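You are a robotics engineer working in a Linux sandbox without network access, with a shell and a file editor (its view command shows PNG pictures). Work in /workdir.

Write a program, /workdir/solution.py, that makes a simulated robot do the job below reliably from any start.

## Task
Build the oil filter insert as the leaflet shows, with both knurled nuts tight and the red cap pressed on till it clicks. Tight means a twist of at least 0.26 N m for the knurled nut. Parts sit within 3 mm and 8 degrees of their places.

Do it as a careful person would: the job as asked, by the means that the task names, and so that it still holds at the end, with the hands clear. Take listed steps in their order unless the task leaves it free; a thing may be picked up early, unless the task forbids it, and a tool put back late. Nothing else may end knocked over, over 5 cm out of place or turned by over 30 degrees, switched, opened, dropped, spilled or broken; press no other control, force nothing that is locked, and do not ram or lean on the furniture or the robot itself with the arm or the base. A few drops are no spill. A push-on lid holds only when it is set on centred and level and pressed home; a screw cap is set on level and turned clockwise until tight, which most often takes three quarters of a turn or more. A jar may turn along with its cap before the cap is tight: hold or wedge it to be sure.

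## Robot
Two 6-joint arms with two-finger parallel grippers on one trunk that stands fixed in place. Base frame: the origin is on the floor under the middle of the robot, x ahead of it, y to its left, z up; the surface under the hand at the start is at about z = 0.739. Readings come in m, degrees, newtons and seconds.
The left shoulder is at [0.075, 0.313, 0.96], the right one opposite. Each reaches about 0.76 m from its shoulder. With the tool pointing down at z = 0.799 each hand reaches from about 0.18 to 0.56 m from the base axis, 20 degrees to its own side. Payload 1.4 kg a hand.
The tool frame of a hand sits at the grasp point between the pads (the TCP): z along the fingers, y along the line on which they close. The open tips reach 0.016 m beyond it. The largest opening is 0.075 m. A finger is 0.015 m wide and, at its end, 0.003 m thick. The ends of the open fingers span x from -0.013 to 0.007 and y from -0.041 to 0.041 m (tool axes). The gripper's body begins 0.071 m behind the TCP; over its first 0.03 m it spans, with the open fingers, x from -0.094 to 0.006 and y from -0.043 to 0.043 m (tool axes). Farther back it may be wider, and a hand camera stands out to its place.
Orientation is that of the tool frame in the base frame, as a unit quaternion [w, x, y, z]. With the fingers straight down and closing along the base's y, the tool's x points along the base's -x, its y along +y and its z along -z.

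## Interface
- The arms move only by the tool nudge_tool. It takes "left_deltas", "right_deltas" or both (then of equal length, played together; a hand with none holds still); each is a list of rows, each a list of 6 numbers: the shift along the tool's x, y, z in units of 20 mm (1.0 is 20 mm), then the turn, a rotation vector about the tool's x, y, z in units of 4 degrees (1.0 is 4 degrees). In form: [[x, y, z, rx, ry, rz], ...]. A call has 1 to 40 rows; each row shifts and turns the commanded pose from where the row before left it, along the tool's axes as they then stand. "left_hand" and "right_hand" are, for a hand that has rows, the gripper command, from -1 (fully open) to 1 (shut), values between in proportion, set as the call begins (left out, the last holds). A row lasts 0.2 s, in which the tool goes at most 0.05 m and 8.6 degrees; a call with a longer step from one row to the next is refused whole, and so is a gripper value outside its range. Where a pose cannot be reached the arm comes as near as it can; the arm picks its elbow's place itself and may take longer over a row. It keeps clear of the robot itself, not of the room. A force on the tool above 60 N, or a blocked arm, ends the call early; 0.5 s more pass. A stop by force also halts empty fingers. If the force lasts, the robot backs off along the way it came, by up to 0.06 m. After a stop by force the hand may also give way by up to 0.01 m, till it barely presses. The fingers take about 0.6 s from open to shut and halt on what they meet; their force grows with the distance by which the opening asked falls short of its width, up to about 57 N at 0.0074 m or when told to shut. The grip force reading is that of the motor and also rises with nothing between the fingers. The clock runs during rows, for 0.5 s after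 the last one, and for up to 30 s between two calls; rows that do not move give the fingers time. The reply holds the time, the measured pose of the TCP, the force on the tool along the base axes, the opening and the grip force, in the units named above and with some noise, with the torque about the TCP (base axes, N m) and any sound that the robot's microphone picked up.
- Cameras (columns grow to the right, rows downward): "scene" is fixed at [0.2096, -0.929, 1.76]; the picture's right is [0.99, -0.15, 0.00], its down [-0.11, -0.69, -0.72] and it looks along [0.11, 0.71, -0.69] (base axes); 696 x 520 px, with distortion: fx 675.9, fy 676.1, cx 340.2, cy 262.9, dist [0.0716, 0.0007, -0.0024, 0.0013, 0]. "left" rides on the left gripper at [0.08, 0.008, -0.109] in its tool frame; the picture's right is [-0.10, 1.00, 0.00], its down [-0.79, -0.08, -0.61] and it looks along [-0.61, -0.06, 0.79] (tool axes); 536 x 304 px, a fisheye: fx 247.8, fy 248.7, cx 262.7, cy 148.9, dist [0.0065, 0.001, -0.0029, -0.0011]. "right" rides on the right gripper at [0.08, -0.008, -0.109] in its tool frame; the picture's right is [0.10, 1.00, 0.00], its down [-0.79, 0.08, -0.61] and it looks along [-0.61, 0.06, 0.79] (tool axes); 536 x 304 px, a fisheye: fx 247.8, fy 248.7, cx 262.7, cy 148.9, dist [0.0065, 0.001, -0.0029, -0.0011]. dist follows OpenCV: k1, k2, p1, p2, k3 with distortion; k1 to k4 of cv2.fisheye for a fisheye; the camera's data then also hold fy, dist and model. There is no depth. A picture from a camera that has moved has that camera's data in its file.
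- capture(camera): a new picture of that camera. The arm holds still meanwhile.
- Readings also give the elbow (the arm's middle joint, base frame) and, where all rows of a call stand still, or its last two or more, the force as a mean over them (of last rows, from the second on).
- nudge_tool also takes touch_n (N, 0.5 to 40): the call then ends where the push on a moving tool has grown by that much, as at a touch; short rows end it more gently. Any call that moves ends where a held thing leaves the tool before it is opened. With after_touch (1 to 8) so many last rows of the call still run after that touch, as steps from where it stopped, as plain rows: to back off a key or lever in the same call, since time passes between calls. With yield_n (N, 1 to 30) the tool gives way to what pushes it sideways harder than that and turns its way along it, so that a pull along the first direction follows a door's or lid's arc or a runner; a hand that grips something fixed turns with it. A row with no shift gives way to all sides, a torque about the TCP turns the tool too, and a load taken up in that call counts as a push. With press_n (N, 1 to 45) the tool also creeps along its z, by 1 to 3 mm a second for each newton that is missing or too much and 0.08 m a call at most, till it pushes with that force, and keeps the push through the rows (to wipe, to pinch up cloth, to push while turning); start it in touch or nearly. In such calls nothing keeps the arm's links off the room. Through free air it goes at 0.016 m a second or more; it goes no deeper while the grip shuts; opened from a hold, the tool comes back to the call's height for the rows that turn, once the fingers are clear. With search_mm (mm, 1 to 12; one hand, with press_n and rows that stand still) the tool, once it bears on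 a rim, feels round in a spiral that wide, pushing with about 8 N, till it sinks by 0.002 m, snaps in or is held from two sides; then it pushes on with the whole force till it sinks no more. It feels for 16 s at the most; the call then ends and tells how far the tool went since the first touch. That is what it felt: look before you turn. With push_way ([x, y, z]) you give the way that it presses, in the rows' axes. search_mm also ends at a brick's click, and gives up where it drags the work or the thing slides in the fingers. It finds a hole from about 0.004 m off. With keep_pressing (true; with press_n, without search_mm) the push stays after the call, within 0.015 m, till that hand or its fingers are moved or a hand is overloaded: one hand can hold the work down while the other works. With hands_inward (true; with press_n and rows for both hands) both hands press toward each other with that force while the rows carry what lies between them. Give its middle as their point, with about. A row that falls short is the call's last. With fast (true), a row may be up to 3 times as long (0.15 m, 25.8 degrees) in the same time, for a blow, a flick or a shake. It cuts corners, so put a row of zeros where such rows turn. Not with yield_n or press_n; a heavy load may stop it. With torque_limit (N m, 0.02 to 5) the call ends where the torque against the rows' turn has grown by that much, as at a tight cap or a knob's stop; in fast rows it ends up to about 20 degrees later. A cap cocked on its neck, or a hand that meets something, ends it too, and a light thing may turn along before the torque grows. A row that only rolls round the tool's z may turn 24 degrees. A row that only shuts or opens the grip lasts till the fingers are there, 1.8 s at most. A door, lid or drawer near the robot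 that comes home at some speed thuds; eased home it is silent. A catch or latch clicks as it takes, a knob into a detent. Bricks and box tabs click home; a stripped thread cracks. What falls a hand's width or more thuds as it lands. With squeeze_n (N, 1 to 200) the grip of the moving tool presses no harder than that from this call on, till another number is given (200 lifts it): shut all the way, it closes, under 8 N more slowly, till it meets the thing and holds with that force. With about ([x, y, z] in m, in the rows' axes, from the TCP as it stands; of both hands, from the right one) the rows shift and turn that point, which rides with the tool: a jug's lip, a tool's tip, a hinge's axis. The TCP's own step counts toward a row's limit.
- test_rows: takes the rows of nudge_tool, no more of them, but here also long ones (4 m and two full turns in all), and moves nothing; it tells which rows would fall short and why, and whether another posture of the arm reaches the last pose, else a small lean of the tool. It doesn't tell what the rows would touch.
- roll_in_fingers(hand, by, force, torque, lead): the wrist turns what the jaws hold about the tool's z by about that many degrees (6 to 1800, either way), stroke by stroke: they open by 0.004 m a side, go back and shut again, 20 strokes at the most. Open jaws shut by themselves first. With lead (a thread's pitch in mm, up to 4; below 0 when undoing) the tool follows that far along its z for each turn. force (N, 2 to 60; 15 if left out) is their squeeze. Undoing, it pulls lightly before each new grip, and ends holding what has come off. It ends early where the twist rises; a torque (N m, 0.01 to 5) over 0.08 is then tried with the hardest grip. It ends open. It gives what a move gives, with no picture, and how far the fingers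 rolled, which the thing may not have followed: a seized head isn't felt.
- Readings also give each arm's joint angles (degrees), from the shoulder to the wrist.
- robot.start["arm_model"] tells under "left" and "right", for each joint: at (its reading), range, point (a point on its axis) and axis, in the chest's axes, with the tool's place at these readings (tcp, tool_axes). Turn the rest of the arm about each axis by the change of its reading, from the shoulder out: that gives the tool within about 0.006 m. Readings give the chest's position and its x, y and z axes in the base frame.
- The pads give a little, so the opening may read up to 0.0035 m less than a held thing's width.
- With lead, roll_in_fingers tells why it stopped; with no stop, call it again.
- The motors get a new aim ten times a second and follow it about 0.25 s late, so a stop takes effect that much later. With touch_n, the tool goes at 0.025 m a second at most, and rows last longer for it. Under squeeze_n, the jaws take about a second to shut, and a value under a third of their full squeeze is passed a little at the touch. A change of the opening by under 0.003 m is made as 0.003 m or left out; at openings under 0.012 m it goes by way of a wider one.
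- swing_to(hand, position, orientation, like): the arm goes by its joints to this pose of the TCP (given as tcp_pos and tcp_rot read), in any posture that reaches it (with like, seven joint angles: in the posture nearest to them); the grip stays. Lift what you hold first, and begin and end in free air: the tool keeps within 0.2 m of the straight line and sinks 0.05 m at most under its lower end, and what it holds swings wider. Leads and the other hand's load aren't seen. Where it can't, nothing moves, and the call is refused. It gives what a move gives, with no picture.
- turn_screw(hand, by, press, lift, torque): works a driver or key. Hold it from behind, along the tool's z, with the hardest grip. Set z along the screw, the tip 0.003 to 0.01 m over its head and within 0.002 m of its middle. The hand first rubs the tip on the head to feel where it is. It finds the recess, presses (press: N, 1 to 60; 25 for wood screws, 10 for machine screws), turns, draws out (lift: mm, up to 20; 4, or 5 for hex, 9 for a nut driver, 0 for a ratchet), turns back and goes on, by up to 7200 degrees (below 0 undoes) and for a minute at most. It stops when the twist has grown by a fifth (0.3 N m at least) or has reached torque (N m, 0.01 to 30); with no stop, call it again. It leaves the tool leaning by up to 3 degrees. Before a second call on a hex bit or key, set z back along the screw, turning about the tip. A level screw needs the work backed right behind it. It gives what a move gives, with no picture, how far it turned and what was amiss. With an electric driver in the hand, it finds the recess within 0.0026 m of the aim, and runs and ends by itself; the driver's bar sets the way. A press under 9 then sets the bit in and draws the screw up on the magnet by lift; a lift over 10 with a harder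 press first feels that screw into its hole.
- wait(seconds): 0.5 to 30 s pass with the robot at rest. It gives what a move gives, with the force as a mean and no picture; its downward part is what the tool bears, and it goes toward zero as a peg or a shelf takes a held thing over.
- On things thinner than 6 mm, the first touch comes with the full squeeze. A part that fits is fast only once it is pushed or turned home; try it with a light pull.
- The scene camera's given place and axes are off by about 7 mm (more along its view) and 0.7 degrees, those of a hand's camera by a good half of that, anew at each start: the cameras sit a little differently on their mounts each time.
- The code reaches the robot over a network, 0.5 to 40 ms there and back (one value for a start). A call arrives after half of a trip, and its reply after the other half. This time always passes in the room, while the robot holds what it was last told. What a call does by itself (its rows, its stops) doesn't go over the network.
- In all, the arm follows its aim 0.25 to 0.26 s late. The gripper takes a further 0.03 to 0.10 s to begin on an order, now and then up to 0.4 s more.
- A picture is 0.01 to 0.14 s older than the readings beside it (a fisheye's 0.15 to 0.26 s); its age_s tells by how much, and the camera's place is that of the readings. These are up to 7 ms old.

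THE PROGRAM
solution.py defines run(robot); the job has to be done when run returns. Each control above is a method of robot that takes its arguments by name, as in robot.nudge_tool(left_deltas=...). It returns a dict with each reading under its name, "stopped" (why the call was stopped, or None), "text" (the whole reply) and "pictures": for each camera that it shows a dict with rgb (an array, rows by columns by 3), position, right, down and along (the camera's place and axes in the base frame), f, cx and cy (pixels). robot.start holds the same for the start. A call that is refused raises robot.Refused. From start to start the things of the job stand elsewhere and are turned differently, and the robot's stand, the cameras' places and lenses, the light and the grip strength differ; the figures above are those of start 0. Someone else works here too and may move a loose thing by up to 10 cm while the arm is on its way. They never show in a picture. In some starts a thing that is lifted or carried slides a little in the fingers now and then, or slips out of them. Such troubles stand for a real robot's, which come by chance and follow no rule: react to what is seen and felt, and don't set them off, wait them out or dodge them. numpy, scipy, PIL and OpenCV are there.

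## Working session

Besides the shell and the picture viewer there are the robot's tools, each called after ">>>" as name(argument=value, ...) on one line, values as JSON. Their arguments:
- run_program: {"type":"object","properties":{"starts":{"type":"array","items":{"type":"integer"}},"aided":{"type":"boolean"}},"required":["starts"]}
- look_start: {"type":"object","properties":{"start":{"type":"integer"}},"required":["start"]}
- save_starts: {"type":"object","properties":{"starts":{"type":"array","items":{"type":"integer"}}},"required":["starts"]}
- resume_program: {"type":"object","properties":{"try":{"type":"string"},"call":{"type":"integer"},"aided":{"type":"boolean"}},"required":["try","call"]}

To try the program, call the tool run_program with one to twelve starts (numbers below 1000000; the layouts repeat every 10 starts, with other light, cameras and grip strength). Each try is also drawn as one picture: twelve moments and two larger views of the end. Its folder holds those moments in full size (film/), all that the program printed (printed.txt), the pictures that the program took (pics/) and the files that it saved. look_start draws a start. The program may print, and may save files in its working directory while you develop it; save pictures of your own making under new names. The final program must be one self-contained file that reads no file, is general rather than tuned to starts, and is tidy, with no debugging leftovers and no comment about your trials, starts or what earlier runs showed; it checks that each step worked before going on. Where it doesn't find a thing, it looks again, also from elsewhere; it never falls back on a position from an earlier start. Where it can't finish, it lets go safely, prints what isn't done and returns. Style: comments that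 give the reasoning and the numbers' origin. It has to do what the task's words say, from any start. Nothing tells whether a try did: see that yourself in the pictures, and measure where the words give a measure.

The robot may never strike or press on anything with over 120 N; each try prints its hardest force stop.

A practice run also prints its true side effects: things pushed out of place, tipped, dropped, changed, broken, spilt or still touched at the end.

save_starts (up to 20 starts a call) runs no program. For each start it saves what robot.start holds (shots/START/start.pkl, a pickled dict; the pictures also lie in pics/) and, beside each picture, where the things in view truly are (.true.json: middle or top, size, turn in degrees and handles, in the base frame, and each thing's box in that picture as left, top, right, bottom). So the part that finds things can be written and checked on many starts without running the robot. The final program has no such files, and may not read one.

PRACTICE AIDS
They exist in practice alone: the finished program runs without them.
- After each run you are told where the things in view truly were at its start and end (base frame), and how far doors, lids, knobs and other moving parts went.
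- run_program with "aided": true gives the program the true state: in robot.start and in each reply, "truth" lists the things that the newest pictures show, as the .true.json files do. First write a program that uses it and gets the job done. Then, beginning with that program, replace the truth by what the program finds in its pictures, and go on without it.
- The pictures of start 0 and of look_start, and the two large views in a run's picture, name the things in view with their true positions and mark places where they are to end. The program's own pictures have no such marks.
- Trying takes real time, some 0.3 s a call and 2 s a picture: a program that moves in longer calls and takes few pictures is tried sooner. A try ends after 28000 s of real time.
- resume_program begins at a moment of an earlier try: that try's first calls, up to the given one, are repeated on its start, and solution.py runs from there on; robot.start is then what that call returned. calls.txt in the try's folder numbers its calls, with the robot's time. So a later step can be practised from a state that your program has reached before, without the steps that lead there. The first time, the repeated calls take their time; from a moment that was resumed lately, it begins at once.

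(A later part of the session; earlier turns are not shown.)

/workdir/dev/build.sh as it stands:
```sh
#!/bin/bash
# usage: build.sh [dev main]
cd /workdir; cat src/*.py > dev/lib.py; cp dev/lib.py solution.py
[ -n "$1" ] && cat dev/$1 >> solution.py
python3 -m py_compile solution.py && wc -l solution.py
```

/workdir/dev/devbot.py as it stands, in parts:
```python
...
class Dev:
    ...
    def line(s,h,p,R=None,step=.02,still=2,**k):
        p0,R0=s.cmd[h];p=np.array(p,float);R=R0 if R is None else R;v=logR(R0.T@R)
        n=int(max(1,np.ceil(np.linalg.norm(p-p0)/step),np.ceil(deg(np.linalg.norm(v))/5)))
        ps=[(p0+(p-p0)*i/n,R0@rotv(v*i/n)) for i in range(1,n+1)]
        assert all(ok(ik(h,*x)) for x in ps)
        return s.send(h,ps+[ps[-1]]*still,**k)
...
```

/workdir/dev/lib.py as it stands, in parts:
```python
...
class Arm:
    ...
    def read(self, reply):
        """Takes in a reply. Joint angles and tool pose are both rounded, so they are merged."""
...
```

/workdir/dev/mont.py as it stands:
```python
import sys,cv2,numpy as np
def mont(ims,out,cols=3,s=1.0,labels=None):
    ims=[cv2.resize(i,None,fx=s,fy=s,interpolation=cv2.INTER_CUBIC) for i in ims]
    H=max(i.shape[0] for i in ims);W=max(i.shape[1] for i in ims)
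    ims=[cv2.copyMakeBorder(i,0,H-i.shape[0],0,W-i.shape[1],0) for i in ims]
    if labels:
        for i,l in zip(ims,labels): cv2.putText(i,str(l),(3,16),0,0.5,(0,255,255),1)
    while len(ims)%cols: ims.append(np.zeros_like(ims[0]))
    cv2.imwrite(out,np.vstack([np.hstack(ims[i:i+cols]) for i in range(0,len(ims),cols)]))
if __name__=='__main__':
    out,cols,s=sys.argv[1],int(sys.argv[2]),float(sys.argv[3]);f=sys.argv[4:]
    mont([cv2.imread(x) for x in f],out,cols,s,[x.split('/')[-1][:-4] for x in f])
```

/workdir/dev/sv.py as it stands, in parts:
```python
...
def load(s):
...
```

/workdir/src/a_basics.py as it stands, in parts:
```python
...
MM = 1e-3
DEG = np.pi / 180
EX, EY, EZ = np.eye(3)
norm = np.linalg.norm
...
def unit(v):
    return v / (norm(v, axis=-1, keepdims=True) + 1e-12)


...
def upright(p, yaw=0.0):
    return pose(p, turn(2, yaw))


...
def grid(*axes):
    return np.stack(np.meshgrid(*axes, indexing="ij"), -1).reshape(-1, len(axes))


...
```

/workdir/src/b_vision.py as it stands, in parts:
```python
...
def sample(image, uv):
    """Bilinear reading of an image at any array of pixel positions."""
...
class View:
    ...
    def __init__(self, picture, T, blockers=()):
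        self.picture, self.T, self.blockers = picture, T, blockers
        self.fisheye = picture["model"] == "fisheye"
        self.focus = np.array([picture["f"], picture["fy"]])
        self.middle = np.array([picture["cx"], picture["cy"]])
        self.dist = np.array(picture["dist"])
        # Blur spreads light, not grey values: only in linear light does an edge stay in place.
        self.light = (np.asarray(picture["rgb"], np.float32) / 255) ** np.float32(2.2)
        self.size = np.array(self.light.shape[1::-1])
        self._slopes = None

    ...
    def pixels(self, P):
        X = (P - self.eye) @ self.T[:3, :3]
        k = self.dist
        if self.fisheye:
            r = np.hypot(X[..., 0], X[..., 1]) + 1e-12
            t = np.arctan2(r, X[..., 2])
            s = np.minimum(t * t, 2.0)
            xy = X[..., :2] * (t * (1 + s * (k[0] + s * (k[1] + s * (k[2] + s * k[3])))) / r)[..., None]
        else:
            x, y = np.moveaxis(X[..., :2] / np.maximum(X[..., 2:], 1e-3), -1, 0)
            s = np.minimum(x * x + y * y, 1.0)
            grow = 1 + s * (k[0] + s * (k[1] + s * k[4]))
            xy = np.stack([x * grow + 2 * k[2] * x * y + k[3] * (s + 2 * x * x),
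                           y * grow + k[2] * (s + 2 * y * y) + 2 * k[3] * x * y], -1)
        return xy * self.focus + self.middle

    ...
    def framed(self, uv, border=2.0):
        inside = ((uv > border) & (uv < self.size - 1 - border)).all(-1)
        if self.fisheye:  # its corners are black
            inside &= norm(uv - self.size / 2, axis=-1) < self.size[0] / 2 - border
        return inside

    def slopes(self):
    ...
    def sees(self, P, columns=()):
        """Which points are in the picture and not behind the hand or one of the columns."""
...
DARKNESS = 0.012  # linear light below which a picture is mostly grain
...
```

View /workdir/tmp/ortho10.png

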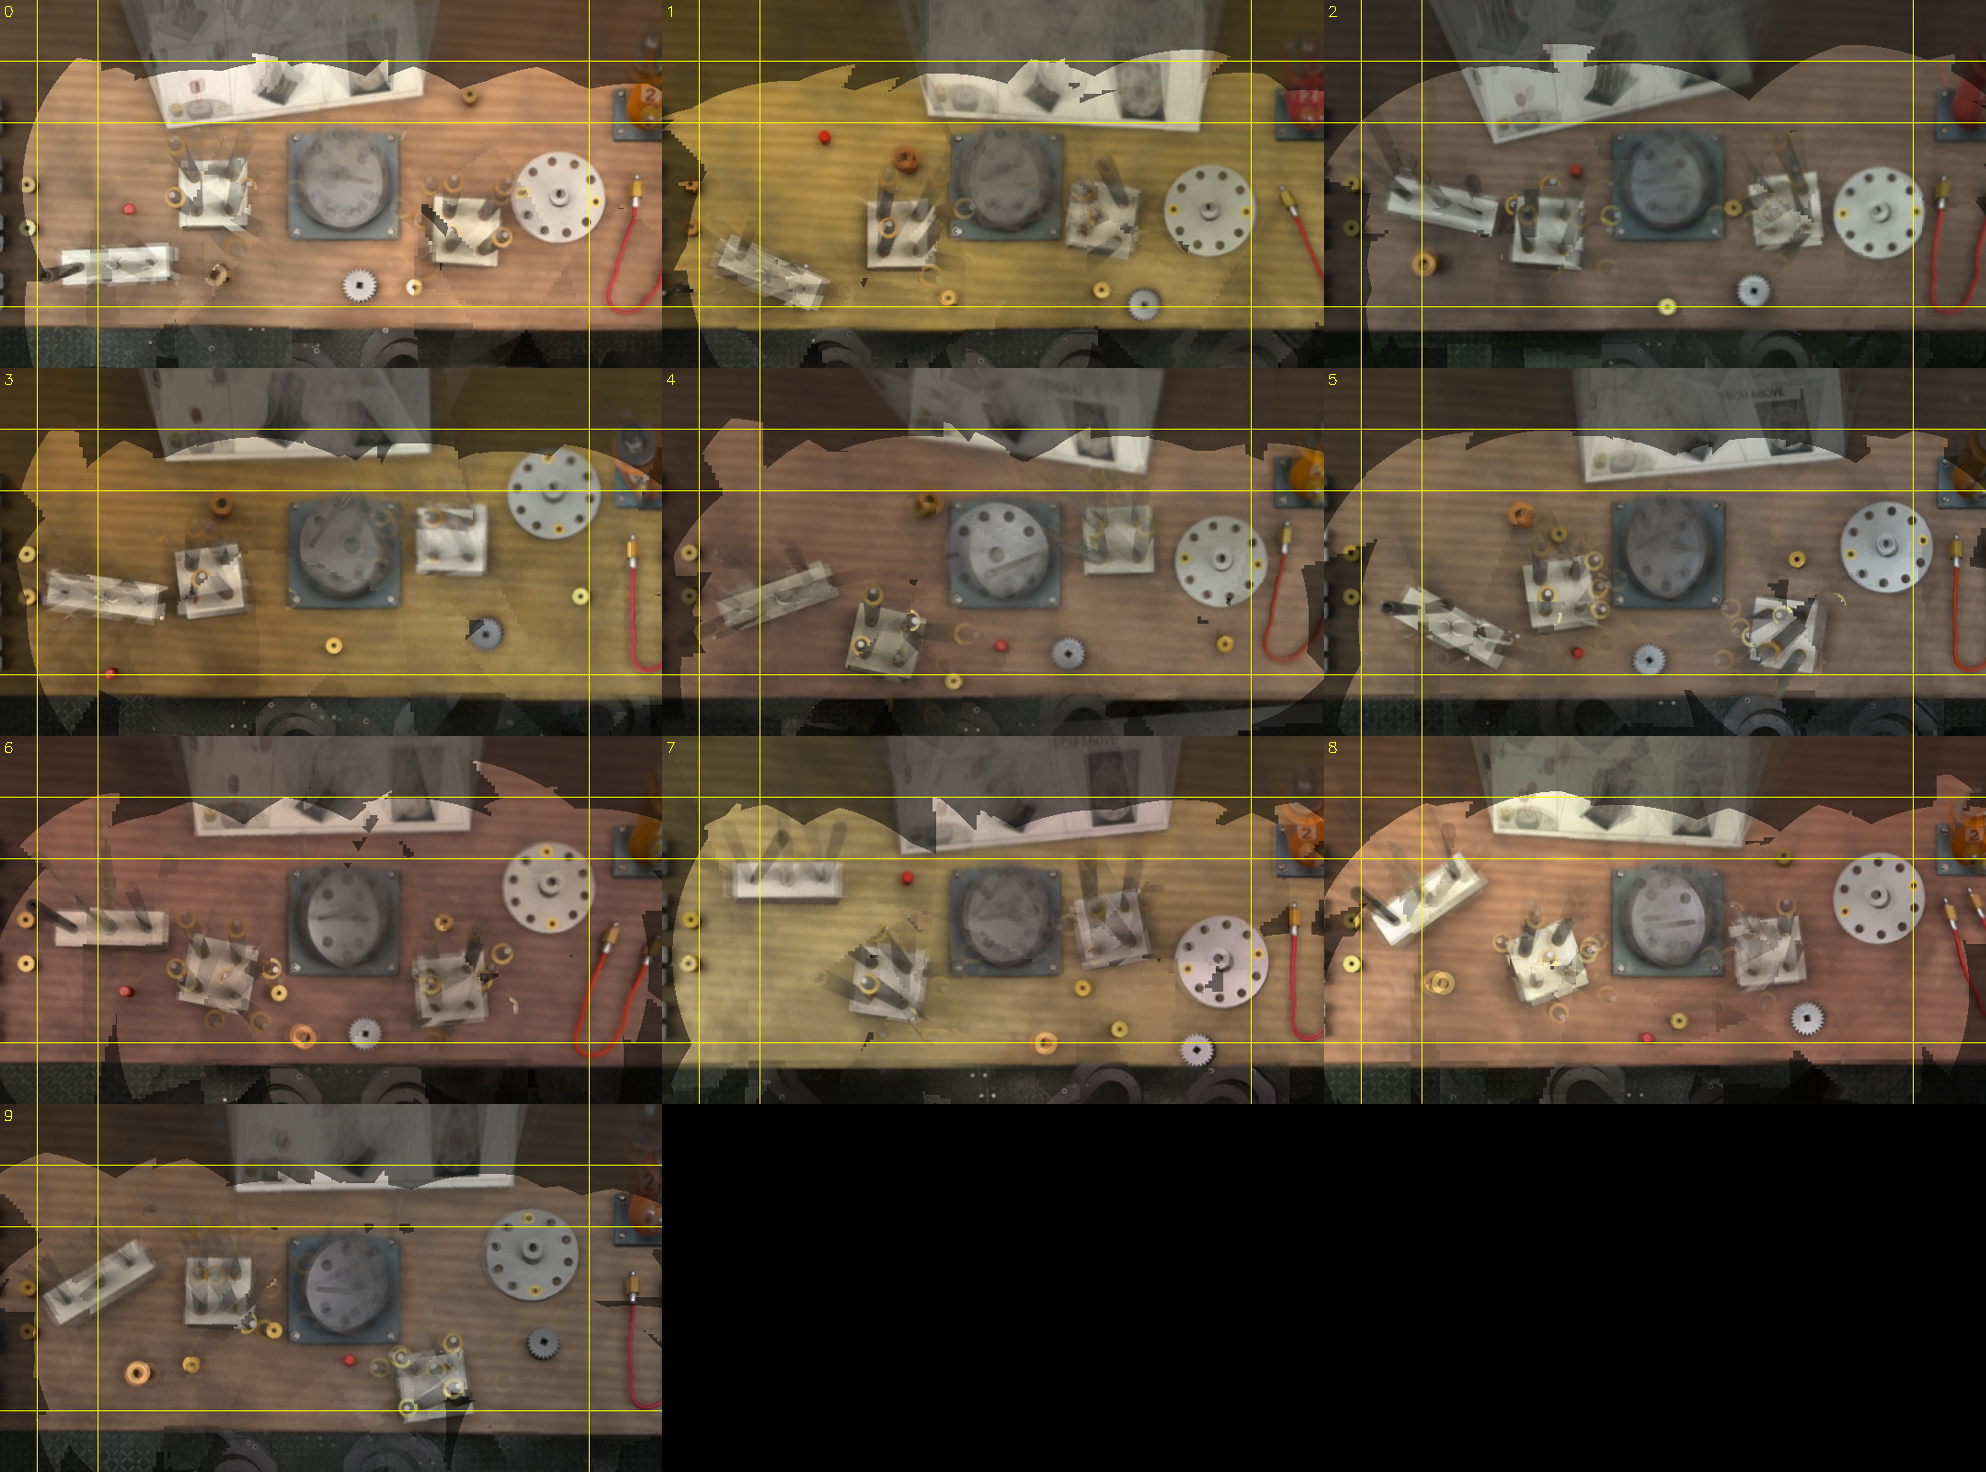

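View /workdir/tmp/leaf.png

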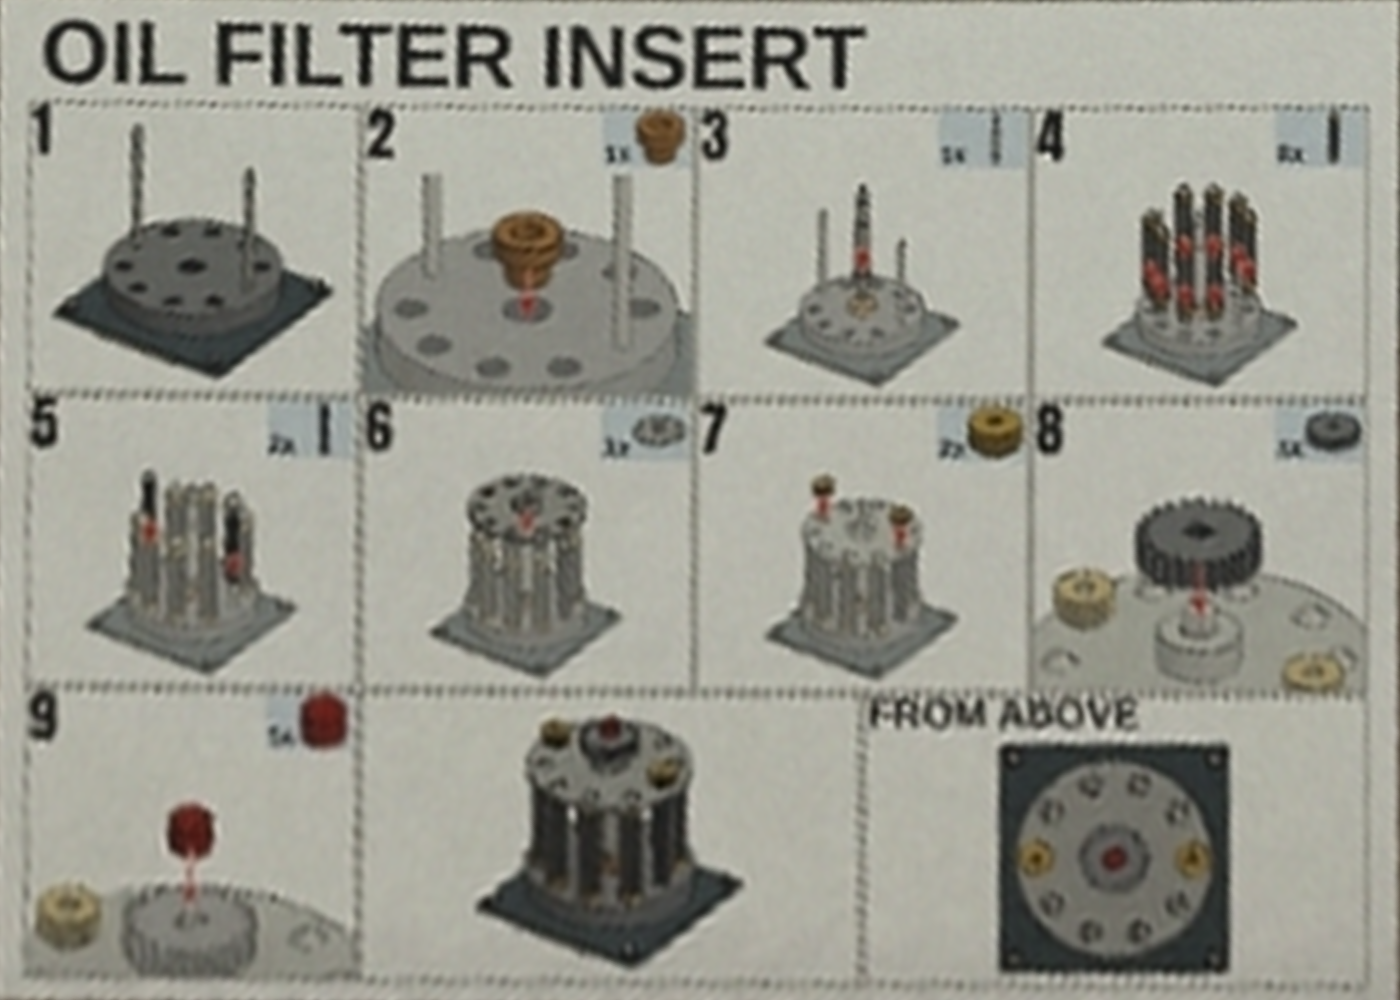

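View /workdir/tmp/m.png

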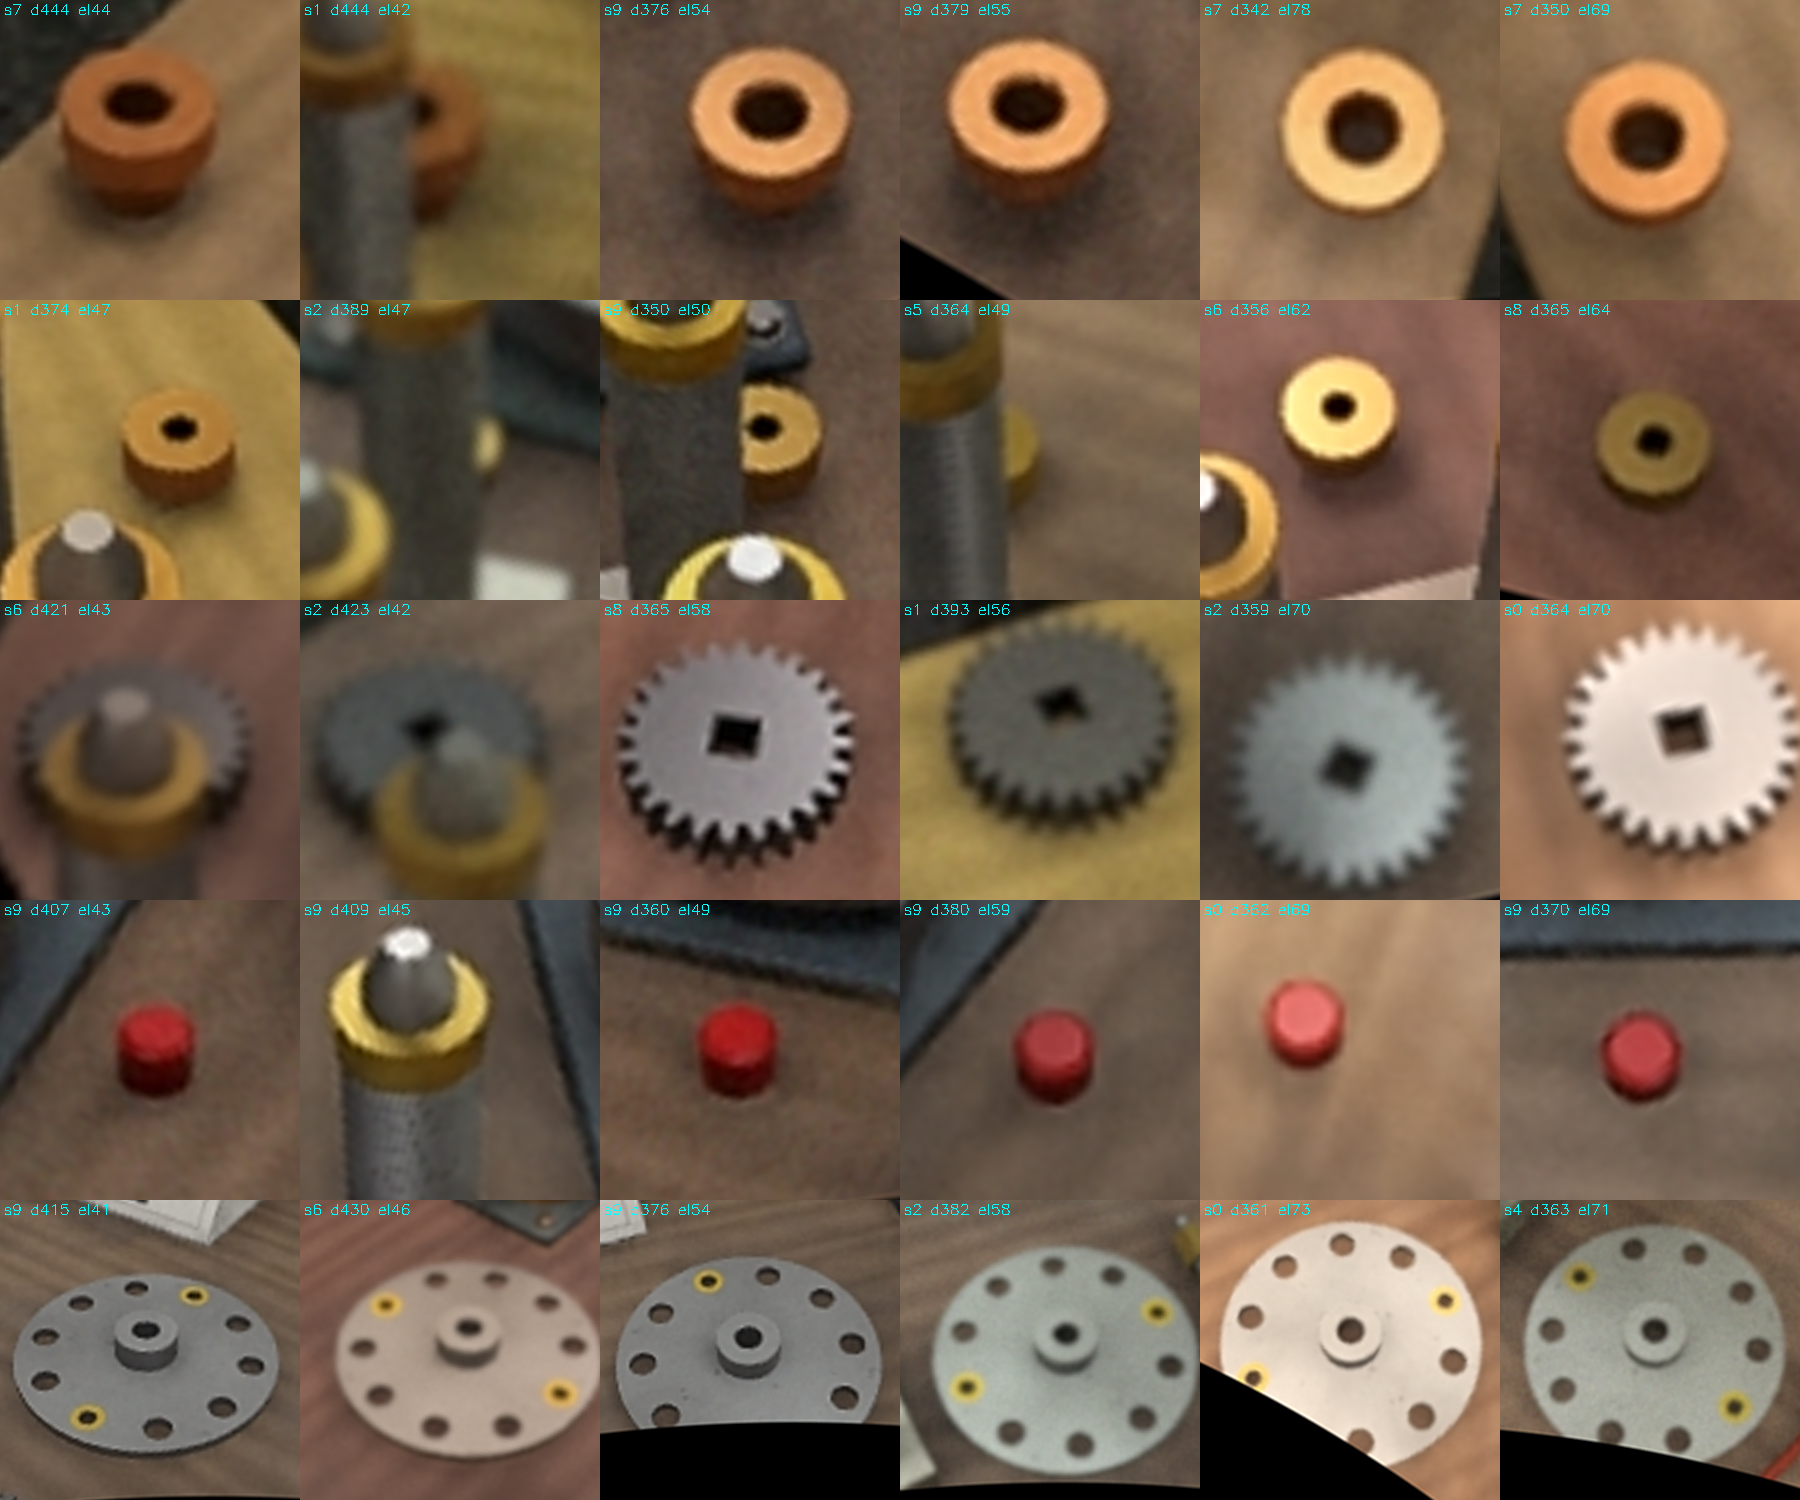

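```bash
cd /workdir; python3 - <<'E'
import re
s=open('src/b_vision.py').read()
a=s.index("        X = (P - self.eye) @ self.T[:3, :3]\n"); b=s.index("        return xy * self.focus + self.middle")
s=s[:a]+'''        """Where points show, by the fisheye model of OpenCV."""
        X = (P - self.eye) @ self.T[:3, :3]
        r = np.hypot(X[..., 0], X[..., 1]) + 1e-12
        t = np.arctan2(r, X[..., 2])
        s, k = np.minimum(t * t, 2.0), self.dist
        xy = X[..., :2] * (t * (1 + s * (k[0] + s * (k[1] + s * (k[2] + s * k[3])))) / r)[..., None]
'''+s[b:]
s=s.replace('''        self.fisheye = picture["model"] == "fisheye"\n''','')
s=s.replace('''        if self.fisheye:  # its corners are black
            inside &= norm(uv - self.size / 2, axis=-1) < self.size[0] / 2 - border
        return inside
''','''        return inside & (norm(uv - self.size / 2, axis=-1) < self.size[0] / 2 - border)  # black corners
''')
s=s.rstrip('\n')+'''


class Chart:
    """The views laid flat on the level plane at height z and averaged.

    Only what lies at that height falls on the same spot in all of them. An edge is kept as a
    complex number with twice its normal's angle, so that it adds up whichever side is brighter.
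    """
    STEP, BLOCK = 1.25 * MM, 4  # a pixel covers 1.4 mm of the bench from 0.35 m

    def __init__(self, views, low, high, z, columns=()):
        axes = [np.arange(a, b, self.STEP * self.BLOCK) for a, b in zip(low, high)]
        self.corner = np.array(low) - self.STEP * (self.BLOCK - 1) / 2
        spots = grid(*axes, [z])
        fine = lambda a: cv2.resize(a.reshape(*map(len, axes), -1).astype(np.float32), None,
                                    fx=self.BLOCK, fy=self.BLOCK)
        self.edges, total = 0j, 0.5  # a spot that only one view shows counts for less
        for view in views:
            way = view.eye - spots
            weight = fine(view.sees(spots, columns) * np.clip(way[:, 2] * 0.4 ** 3 / norm(way, axis=1) ** 4, 0, 2))
            flat = np.log(cv2.GaussianBlur(sample(view.light, fine(view.pixels(spots))), (0, 0), 0.6) + DARKNESS)
            slope = (cv2.Scharr(flat, -1, 0, 1) + 1j * cv2.Scharr(flat, -1, 1, 0)) / 32
            edge = (slope * slope).mean(2)
            self.edges, total = self.edges + weight * edge / (abs(edge) + 0.08 ** 2), total + weight
        self.edges /= total

    def circles(self, radius):
        """At each spot: how much of a circle with this radius runs round it, at most 1."""
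        steps = np.arange(-int(radius / self.STEP) - 3, int(radius / self.STEP) + 4)
        way = steps[:, None] + 1j * steps
        kernel = np.exp(-(abs(way) - radius / self.STEP) ** 2)
        kernel = kernel / kernel.sum() * np.exp(2j * np.angle(way))
        return sum(cv2.filter2D(np.float32(part(self.edges)), -1, part(kernel), borderType=cv2.BORDER_CONSTANT)
                   for part in (np.real, np.imag))

    def peaks(self, score, count):
        cells = np.argwhere(score == maximum_filter(score, 13))
        values = score[tuple(cells.T)]
        order = np.argsort(-values)[:count]
        return self.corner + cells[order] * self.STEP, values[order]
'''
open('src/b_vision.py','w').write(s)
E
dev/build.sh; cat > dev/t11.py <<'E'
from sv import *
spec={'filter candle':(124,[11],8),'distance tube':(132,[8],2),'top plate':(6,[75],1),'gear wheel':(14,[25,5.5],1),'bronze bush':(29,[18,7.5],1),'knurled nut':(16,[13,3.75],2),'retaining cap':(14,[9],1)}
for s in range(10):
    V,M,W,tr,d=load(s);t=time.time();cols=[];out=''
    for n,(z,rs,k) in spec.items():
        c=Chart(V,(-.26,-.47),(.22,.5),z*MM,cols);P,val=c.peaks(np.mean([c.circles(r*MM) for r in rs],0),k+3)
        T=np.array([x[1][:2] for x in tr if x[0]==n]).reshape(-1,2)
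        out+=' | '+n.split()[1]+' '+' '.join('%d%s'%(v*100,'*' if len(T) and norm(T-p,axis=1).min()<.012 else '') for p,v in list(zip(P,val))[max(k-2,0):])
        for p in P[:k]: cols.append([*p,0,0,0,1,z*MM,rs[0]*MM+.001])
    print(s,'%.0fs'%(time.time()-t),out)
E
cd dev; python3 t11.py
```

```text
1027 solution.py
0 11s  | candle 44* 40* 28 26 25 | tube 56* 54* 36 32 31 | plate 73* 35 24 22 | wheel 50* 32 31 26 | bush 65* 32 23 22 | nut 75* 53 32 30 26 | cap 55* 47 43 42
1 10s  | candle 40* 40* 25 23 22 | tube 54* 54* 29 26 26 | plate 68* 30 22 21 | wheel 59* 28 26 26 | bush 59* 35 25 23 | nut 70* 65 30 28 27 | cap 57* 44 44 43
2 10s  | candle 39* 38* 23 22 22 | tube 56* 50* 31 30 28 | plate 73* 30 20 20 | wheel 68* 35 32 25 | bush 73* 31 25 25 | nut 78 76* 35 30 29 | cap 52* 42 40 40
3 9s  | candle 30* 28 27 27 26 | tube 55* 44 40 35 32 | plate 68 28 21 20 | wheel 63* 30 28 28 | bush 53 34 26 25 | nut 76 67 35 31 28 | cap 58* 47 45 41
4 9s  | candle 31* 31 28* 24 21 | tube 58* 53* 40 33 30 | plate 73* 26 19 18 | wheel 63* 29 29 28 | bush 57* 34 21 20 | nut 70* 69 32 27 25 | cap 54* 45 43 43
5 9s  | candle 45 37 32 27 24 | tube 59 51 48 33 33 | plate 75* 29 22 21 | wheel 53 32 27 26 | bush 61 38 23 23 | nut 72 59 31 28 27 | cap 58 48 46 45
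6 10s  | candle 42* 37* 27 27 26 | tube 55* 55* 36 34 33 | plate 70* 29 22 21 | wheel 55* 33 32 31 | bush 83* 42 24 24 | nut 79* 64 32 31 27 | cap 52 52* 49 47
7 9s  | candle 41* 36* 33 26 25 | tube 54* 53* 32 28 28 | plate 69* 28 21 20 | wheel 53* 31 28 25 | bush 81* 29 23 23 | nut 74* 71 30 25 21 | cap 55* 38 35 33
8 9s  | candle 40* 39* 33 29 20 | tube 58* 57* 36 34 33 | plate 77* 32 21 21 | wheel 45* 29 27 27 | bush 77* 38 24 24 | nut 80* 54 31 28 28 | cap 55* 44 44 43
9 10s  | candle 42* 33* 26 26 23 | tube 58* 57* 32 31 28 | plate 66* 26 21 21 | wheel 47* 33 33 28 | bush 83* 27 22 21 | nut 80* 74 32 27 26 | cap 68* 44 33 32
```

```bash
cd /workdir/dev; cat > t12.py <<'E'
# align truth with the world frame using coarse detections; cache
from sv import *
spec={'filter candle':(124,[11],6),'top plate':(6,[75],1),'gear wheel':(14,[25,5.5],1),'bronze bush':(29,[18,7.5],1)}
out={}
for s in range(10):
    V,M,W,tr,d=load(s);A=[];B=[]
    for n,(z,rs,k) in spec.items():
        c=Chart(V,(-.26,-.47),(.22,.5),z*MM);P,val=c.peaks(np.mean([c.circles(r*MM) for r in rs],0),k)
        T=np.array([x[1][:2] for x in tr if x[0]==n]).reshape(-1,2)
        for p in P:
            if len(T) and norm(T-p,axis=1).min()<.025: A.append(T[norm(T-p,axis=1).argmin()]);B.append(p)
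    a=np.array(A)@[1,1j];b=np.array(B)@[1,1j];r=np.angle(((b-b.mean())*np.conj(a-a.mean())).sum());t=b.mean()-np.exp(1j*r)*a.mean()
    out[s]=upright([t.real,t.imag,0],r)@W;print(s,len(a),r/DEG,t*1e3,abs(a*np.exp(1j*r)+t-b).max()*1e3)
pickle.dump(out,open('../tmp/W.pkl','wb'))
E
python3 t12.py; sed -i "s#^    tr=\[#    if os.path.exists('/workdir/tmp/W.pkl'): W=pickle.load(open('/workdir/tmp/W.pkl','rb'))[s];yaw=yaw_of(W)\n    tr=[#" sv.py
cat >> sv.py <<'E'
def side(v,c,w,lo,hi,s=4,axis=EZ,gam=.7,marks=True):
    """picture laid on the upright plane through c facing the camera; s px per mm"""
    x=unit(np.cross(c-v.eye,axis));us=np.arange(-w,w,1/s)*MM;zs=np.arange(hi,lo,-1/s)*MM
    P=c+us[None,:,None]*x+zs[:,None,None]*axis
    im=cv2.remap(((v.picture['rgb'][...,::-1]/255.)**gam*255).astype(np.uint8),v.pixels(P).astype(np.float32),None,cv2.INTER_CUBIC)
    for z in range(int(np.ceil(lo/10))*10,int(hi),10):
        y=int((hi-z)*s);cv2.line(im,(0,y),(8,y),(0,255,255));cv2.putText(im,str(z),(9,y+4),0,.35,(0,255,255))
    e=v.eye-c-axis*(lo+hi)/2e3;cv2.putText(im,'d%d e%d'%(norm(e)*1e3,np.arcsin(e@axis/norm(e))/DEG),(40,12),0,.4,(255,255,0));return im
E
cat > t13.py <<'E'
from sv import *
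C=[]
for s in (0,3,6,7,8,9):
    V,M,W,tr,d=load(s)
    for n,c,y in tr:
        if n=='drive shaft':
            c=c*[1,1,0]
            for v in V:
                if v.sees(c+np.outer([.02,.1,.17],EZ)).all(): e=v.eye-c-[0,0,.12];C.append((norm(e)**2/norm(e[:2]),side(v,c,22,10,180)))
C.sort(key=lambda x:x[0]);mont([c[1] for c in C[:8]],'../tmp/m.png',8)
E
python3 t13.py
```

```text
0 9 -0.515540185778468 (8.465253211368193-2.2185225034090648j) 0.710996417661995
1 9 0.5126083780762618 (-5.140909667241608+6.857394686322009j) 1.6370613175317958
2 9 -0.7064965047777221 (2.122327307076066-8.677254432059474j) 1.310192563982022
3 9 -1.0226720177640705 (-0.31858422266512965-11.738304437503707j) 1.8134386141377372
4 9 0.31581957358471713 (5.071622895658711+3.481670466405416j) 0.9630453162415281
5 9 1.3936907485305028 (-9.86396195041657+10.534320802213227j) 0.8284351723693331
6 9 -0.9190421949347518 (-1.5235534522643202-7.759618278072991j) 1.3702947964071255
7 9 -0.65183191950358 (-1.196124789950681-4.133489527373538j) 1.3675286641966726
8 9 -0.6701407700134786 (0.10543328006457076-4.973451102720693j) 1.1332998661226226
9 9 0.3033916703674785 (-2.701507512348447+2.5116356864717178j) 1.557300014584647
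```

View /workdir/tmp/m.png

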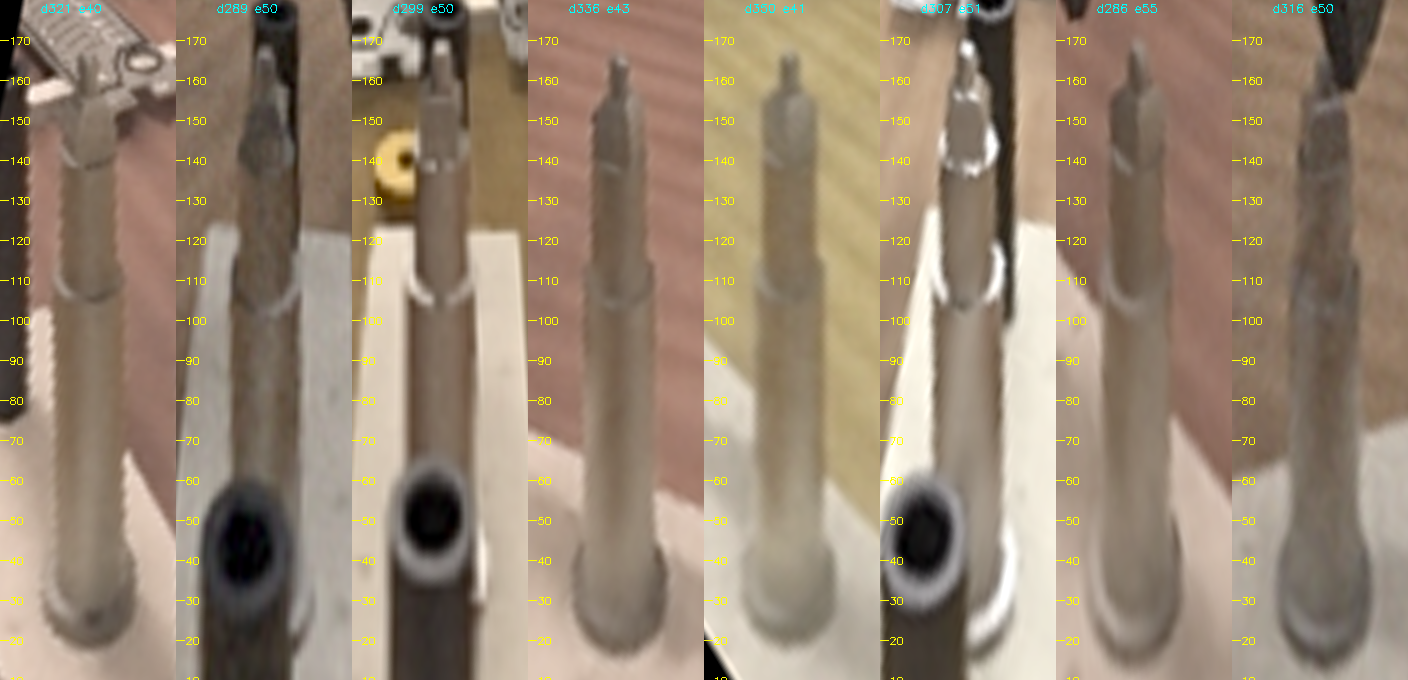

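```bash
cd /workdir/dev; cat > t14.py <<'E'
# leaflet plane, rack and base-plate sizes
from sv import *
ims=[]
for s in (0,3,8):
    V,M,W,tr,d=load(s)
    for z in (0,.008,.024):
        c=Chart(V,(-.2,-.3),(.25,.5),z);ims.append(cv2.cvtColor(np.uint8(np.clip(abs(c.edges)*330,0,255))[::-1,::-1],cv2.COLOR_GRAY2BGR))
mont(ims,'../tmp/m.png',3,.9)
V,M,W,tr,d=load(0)
v=sorted(V,key=lambda v:-v.T[0,2])[:4];mont([x.picture['rgb'][...,::-1] for x in v],'../tmp/a.png',2)
E
python3 t14.py
```

```text
(no output)
```

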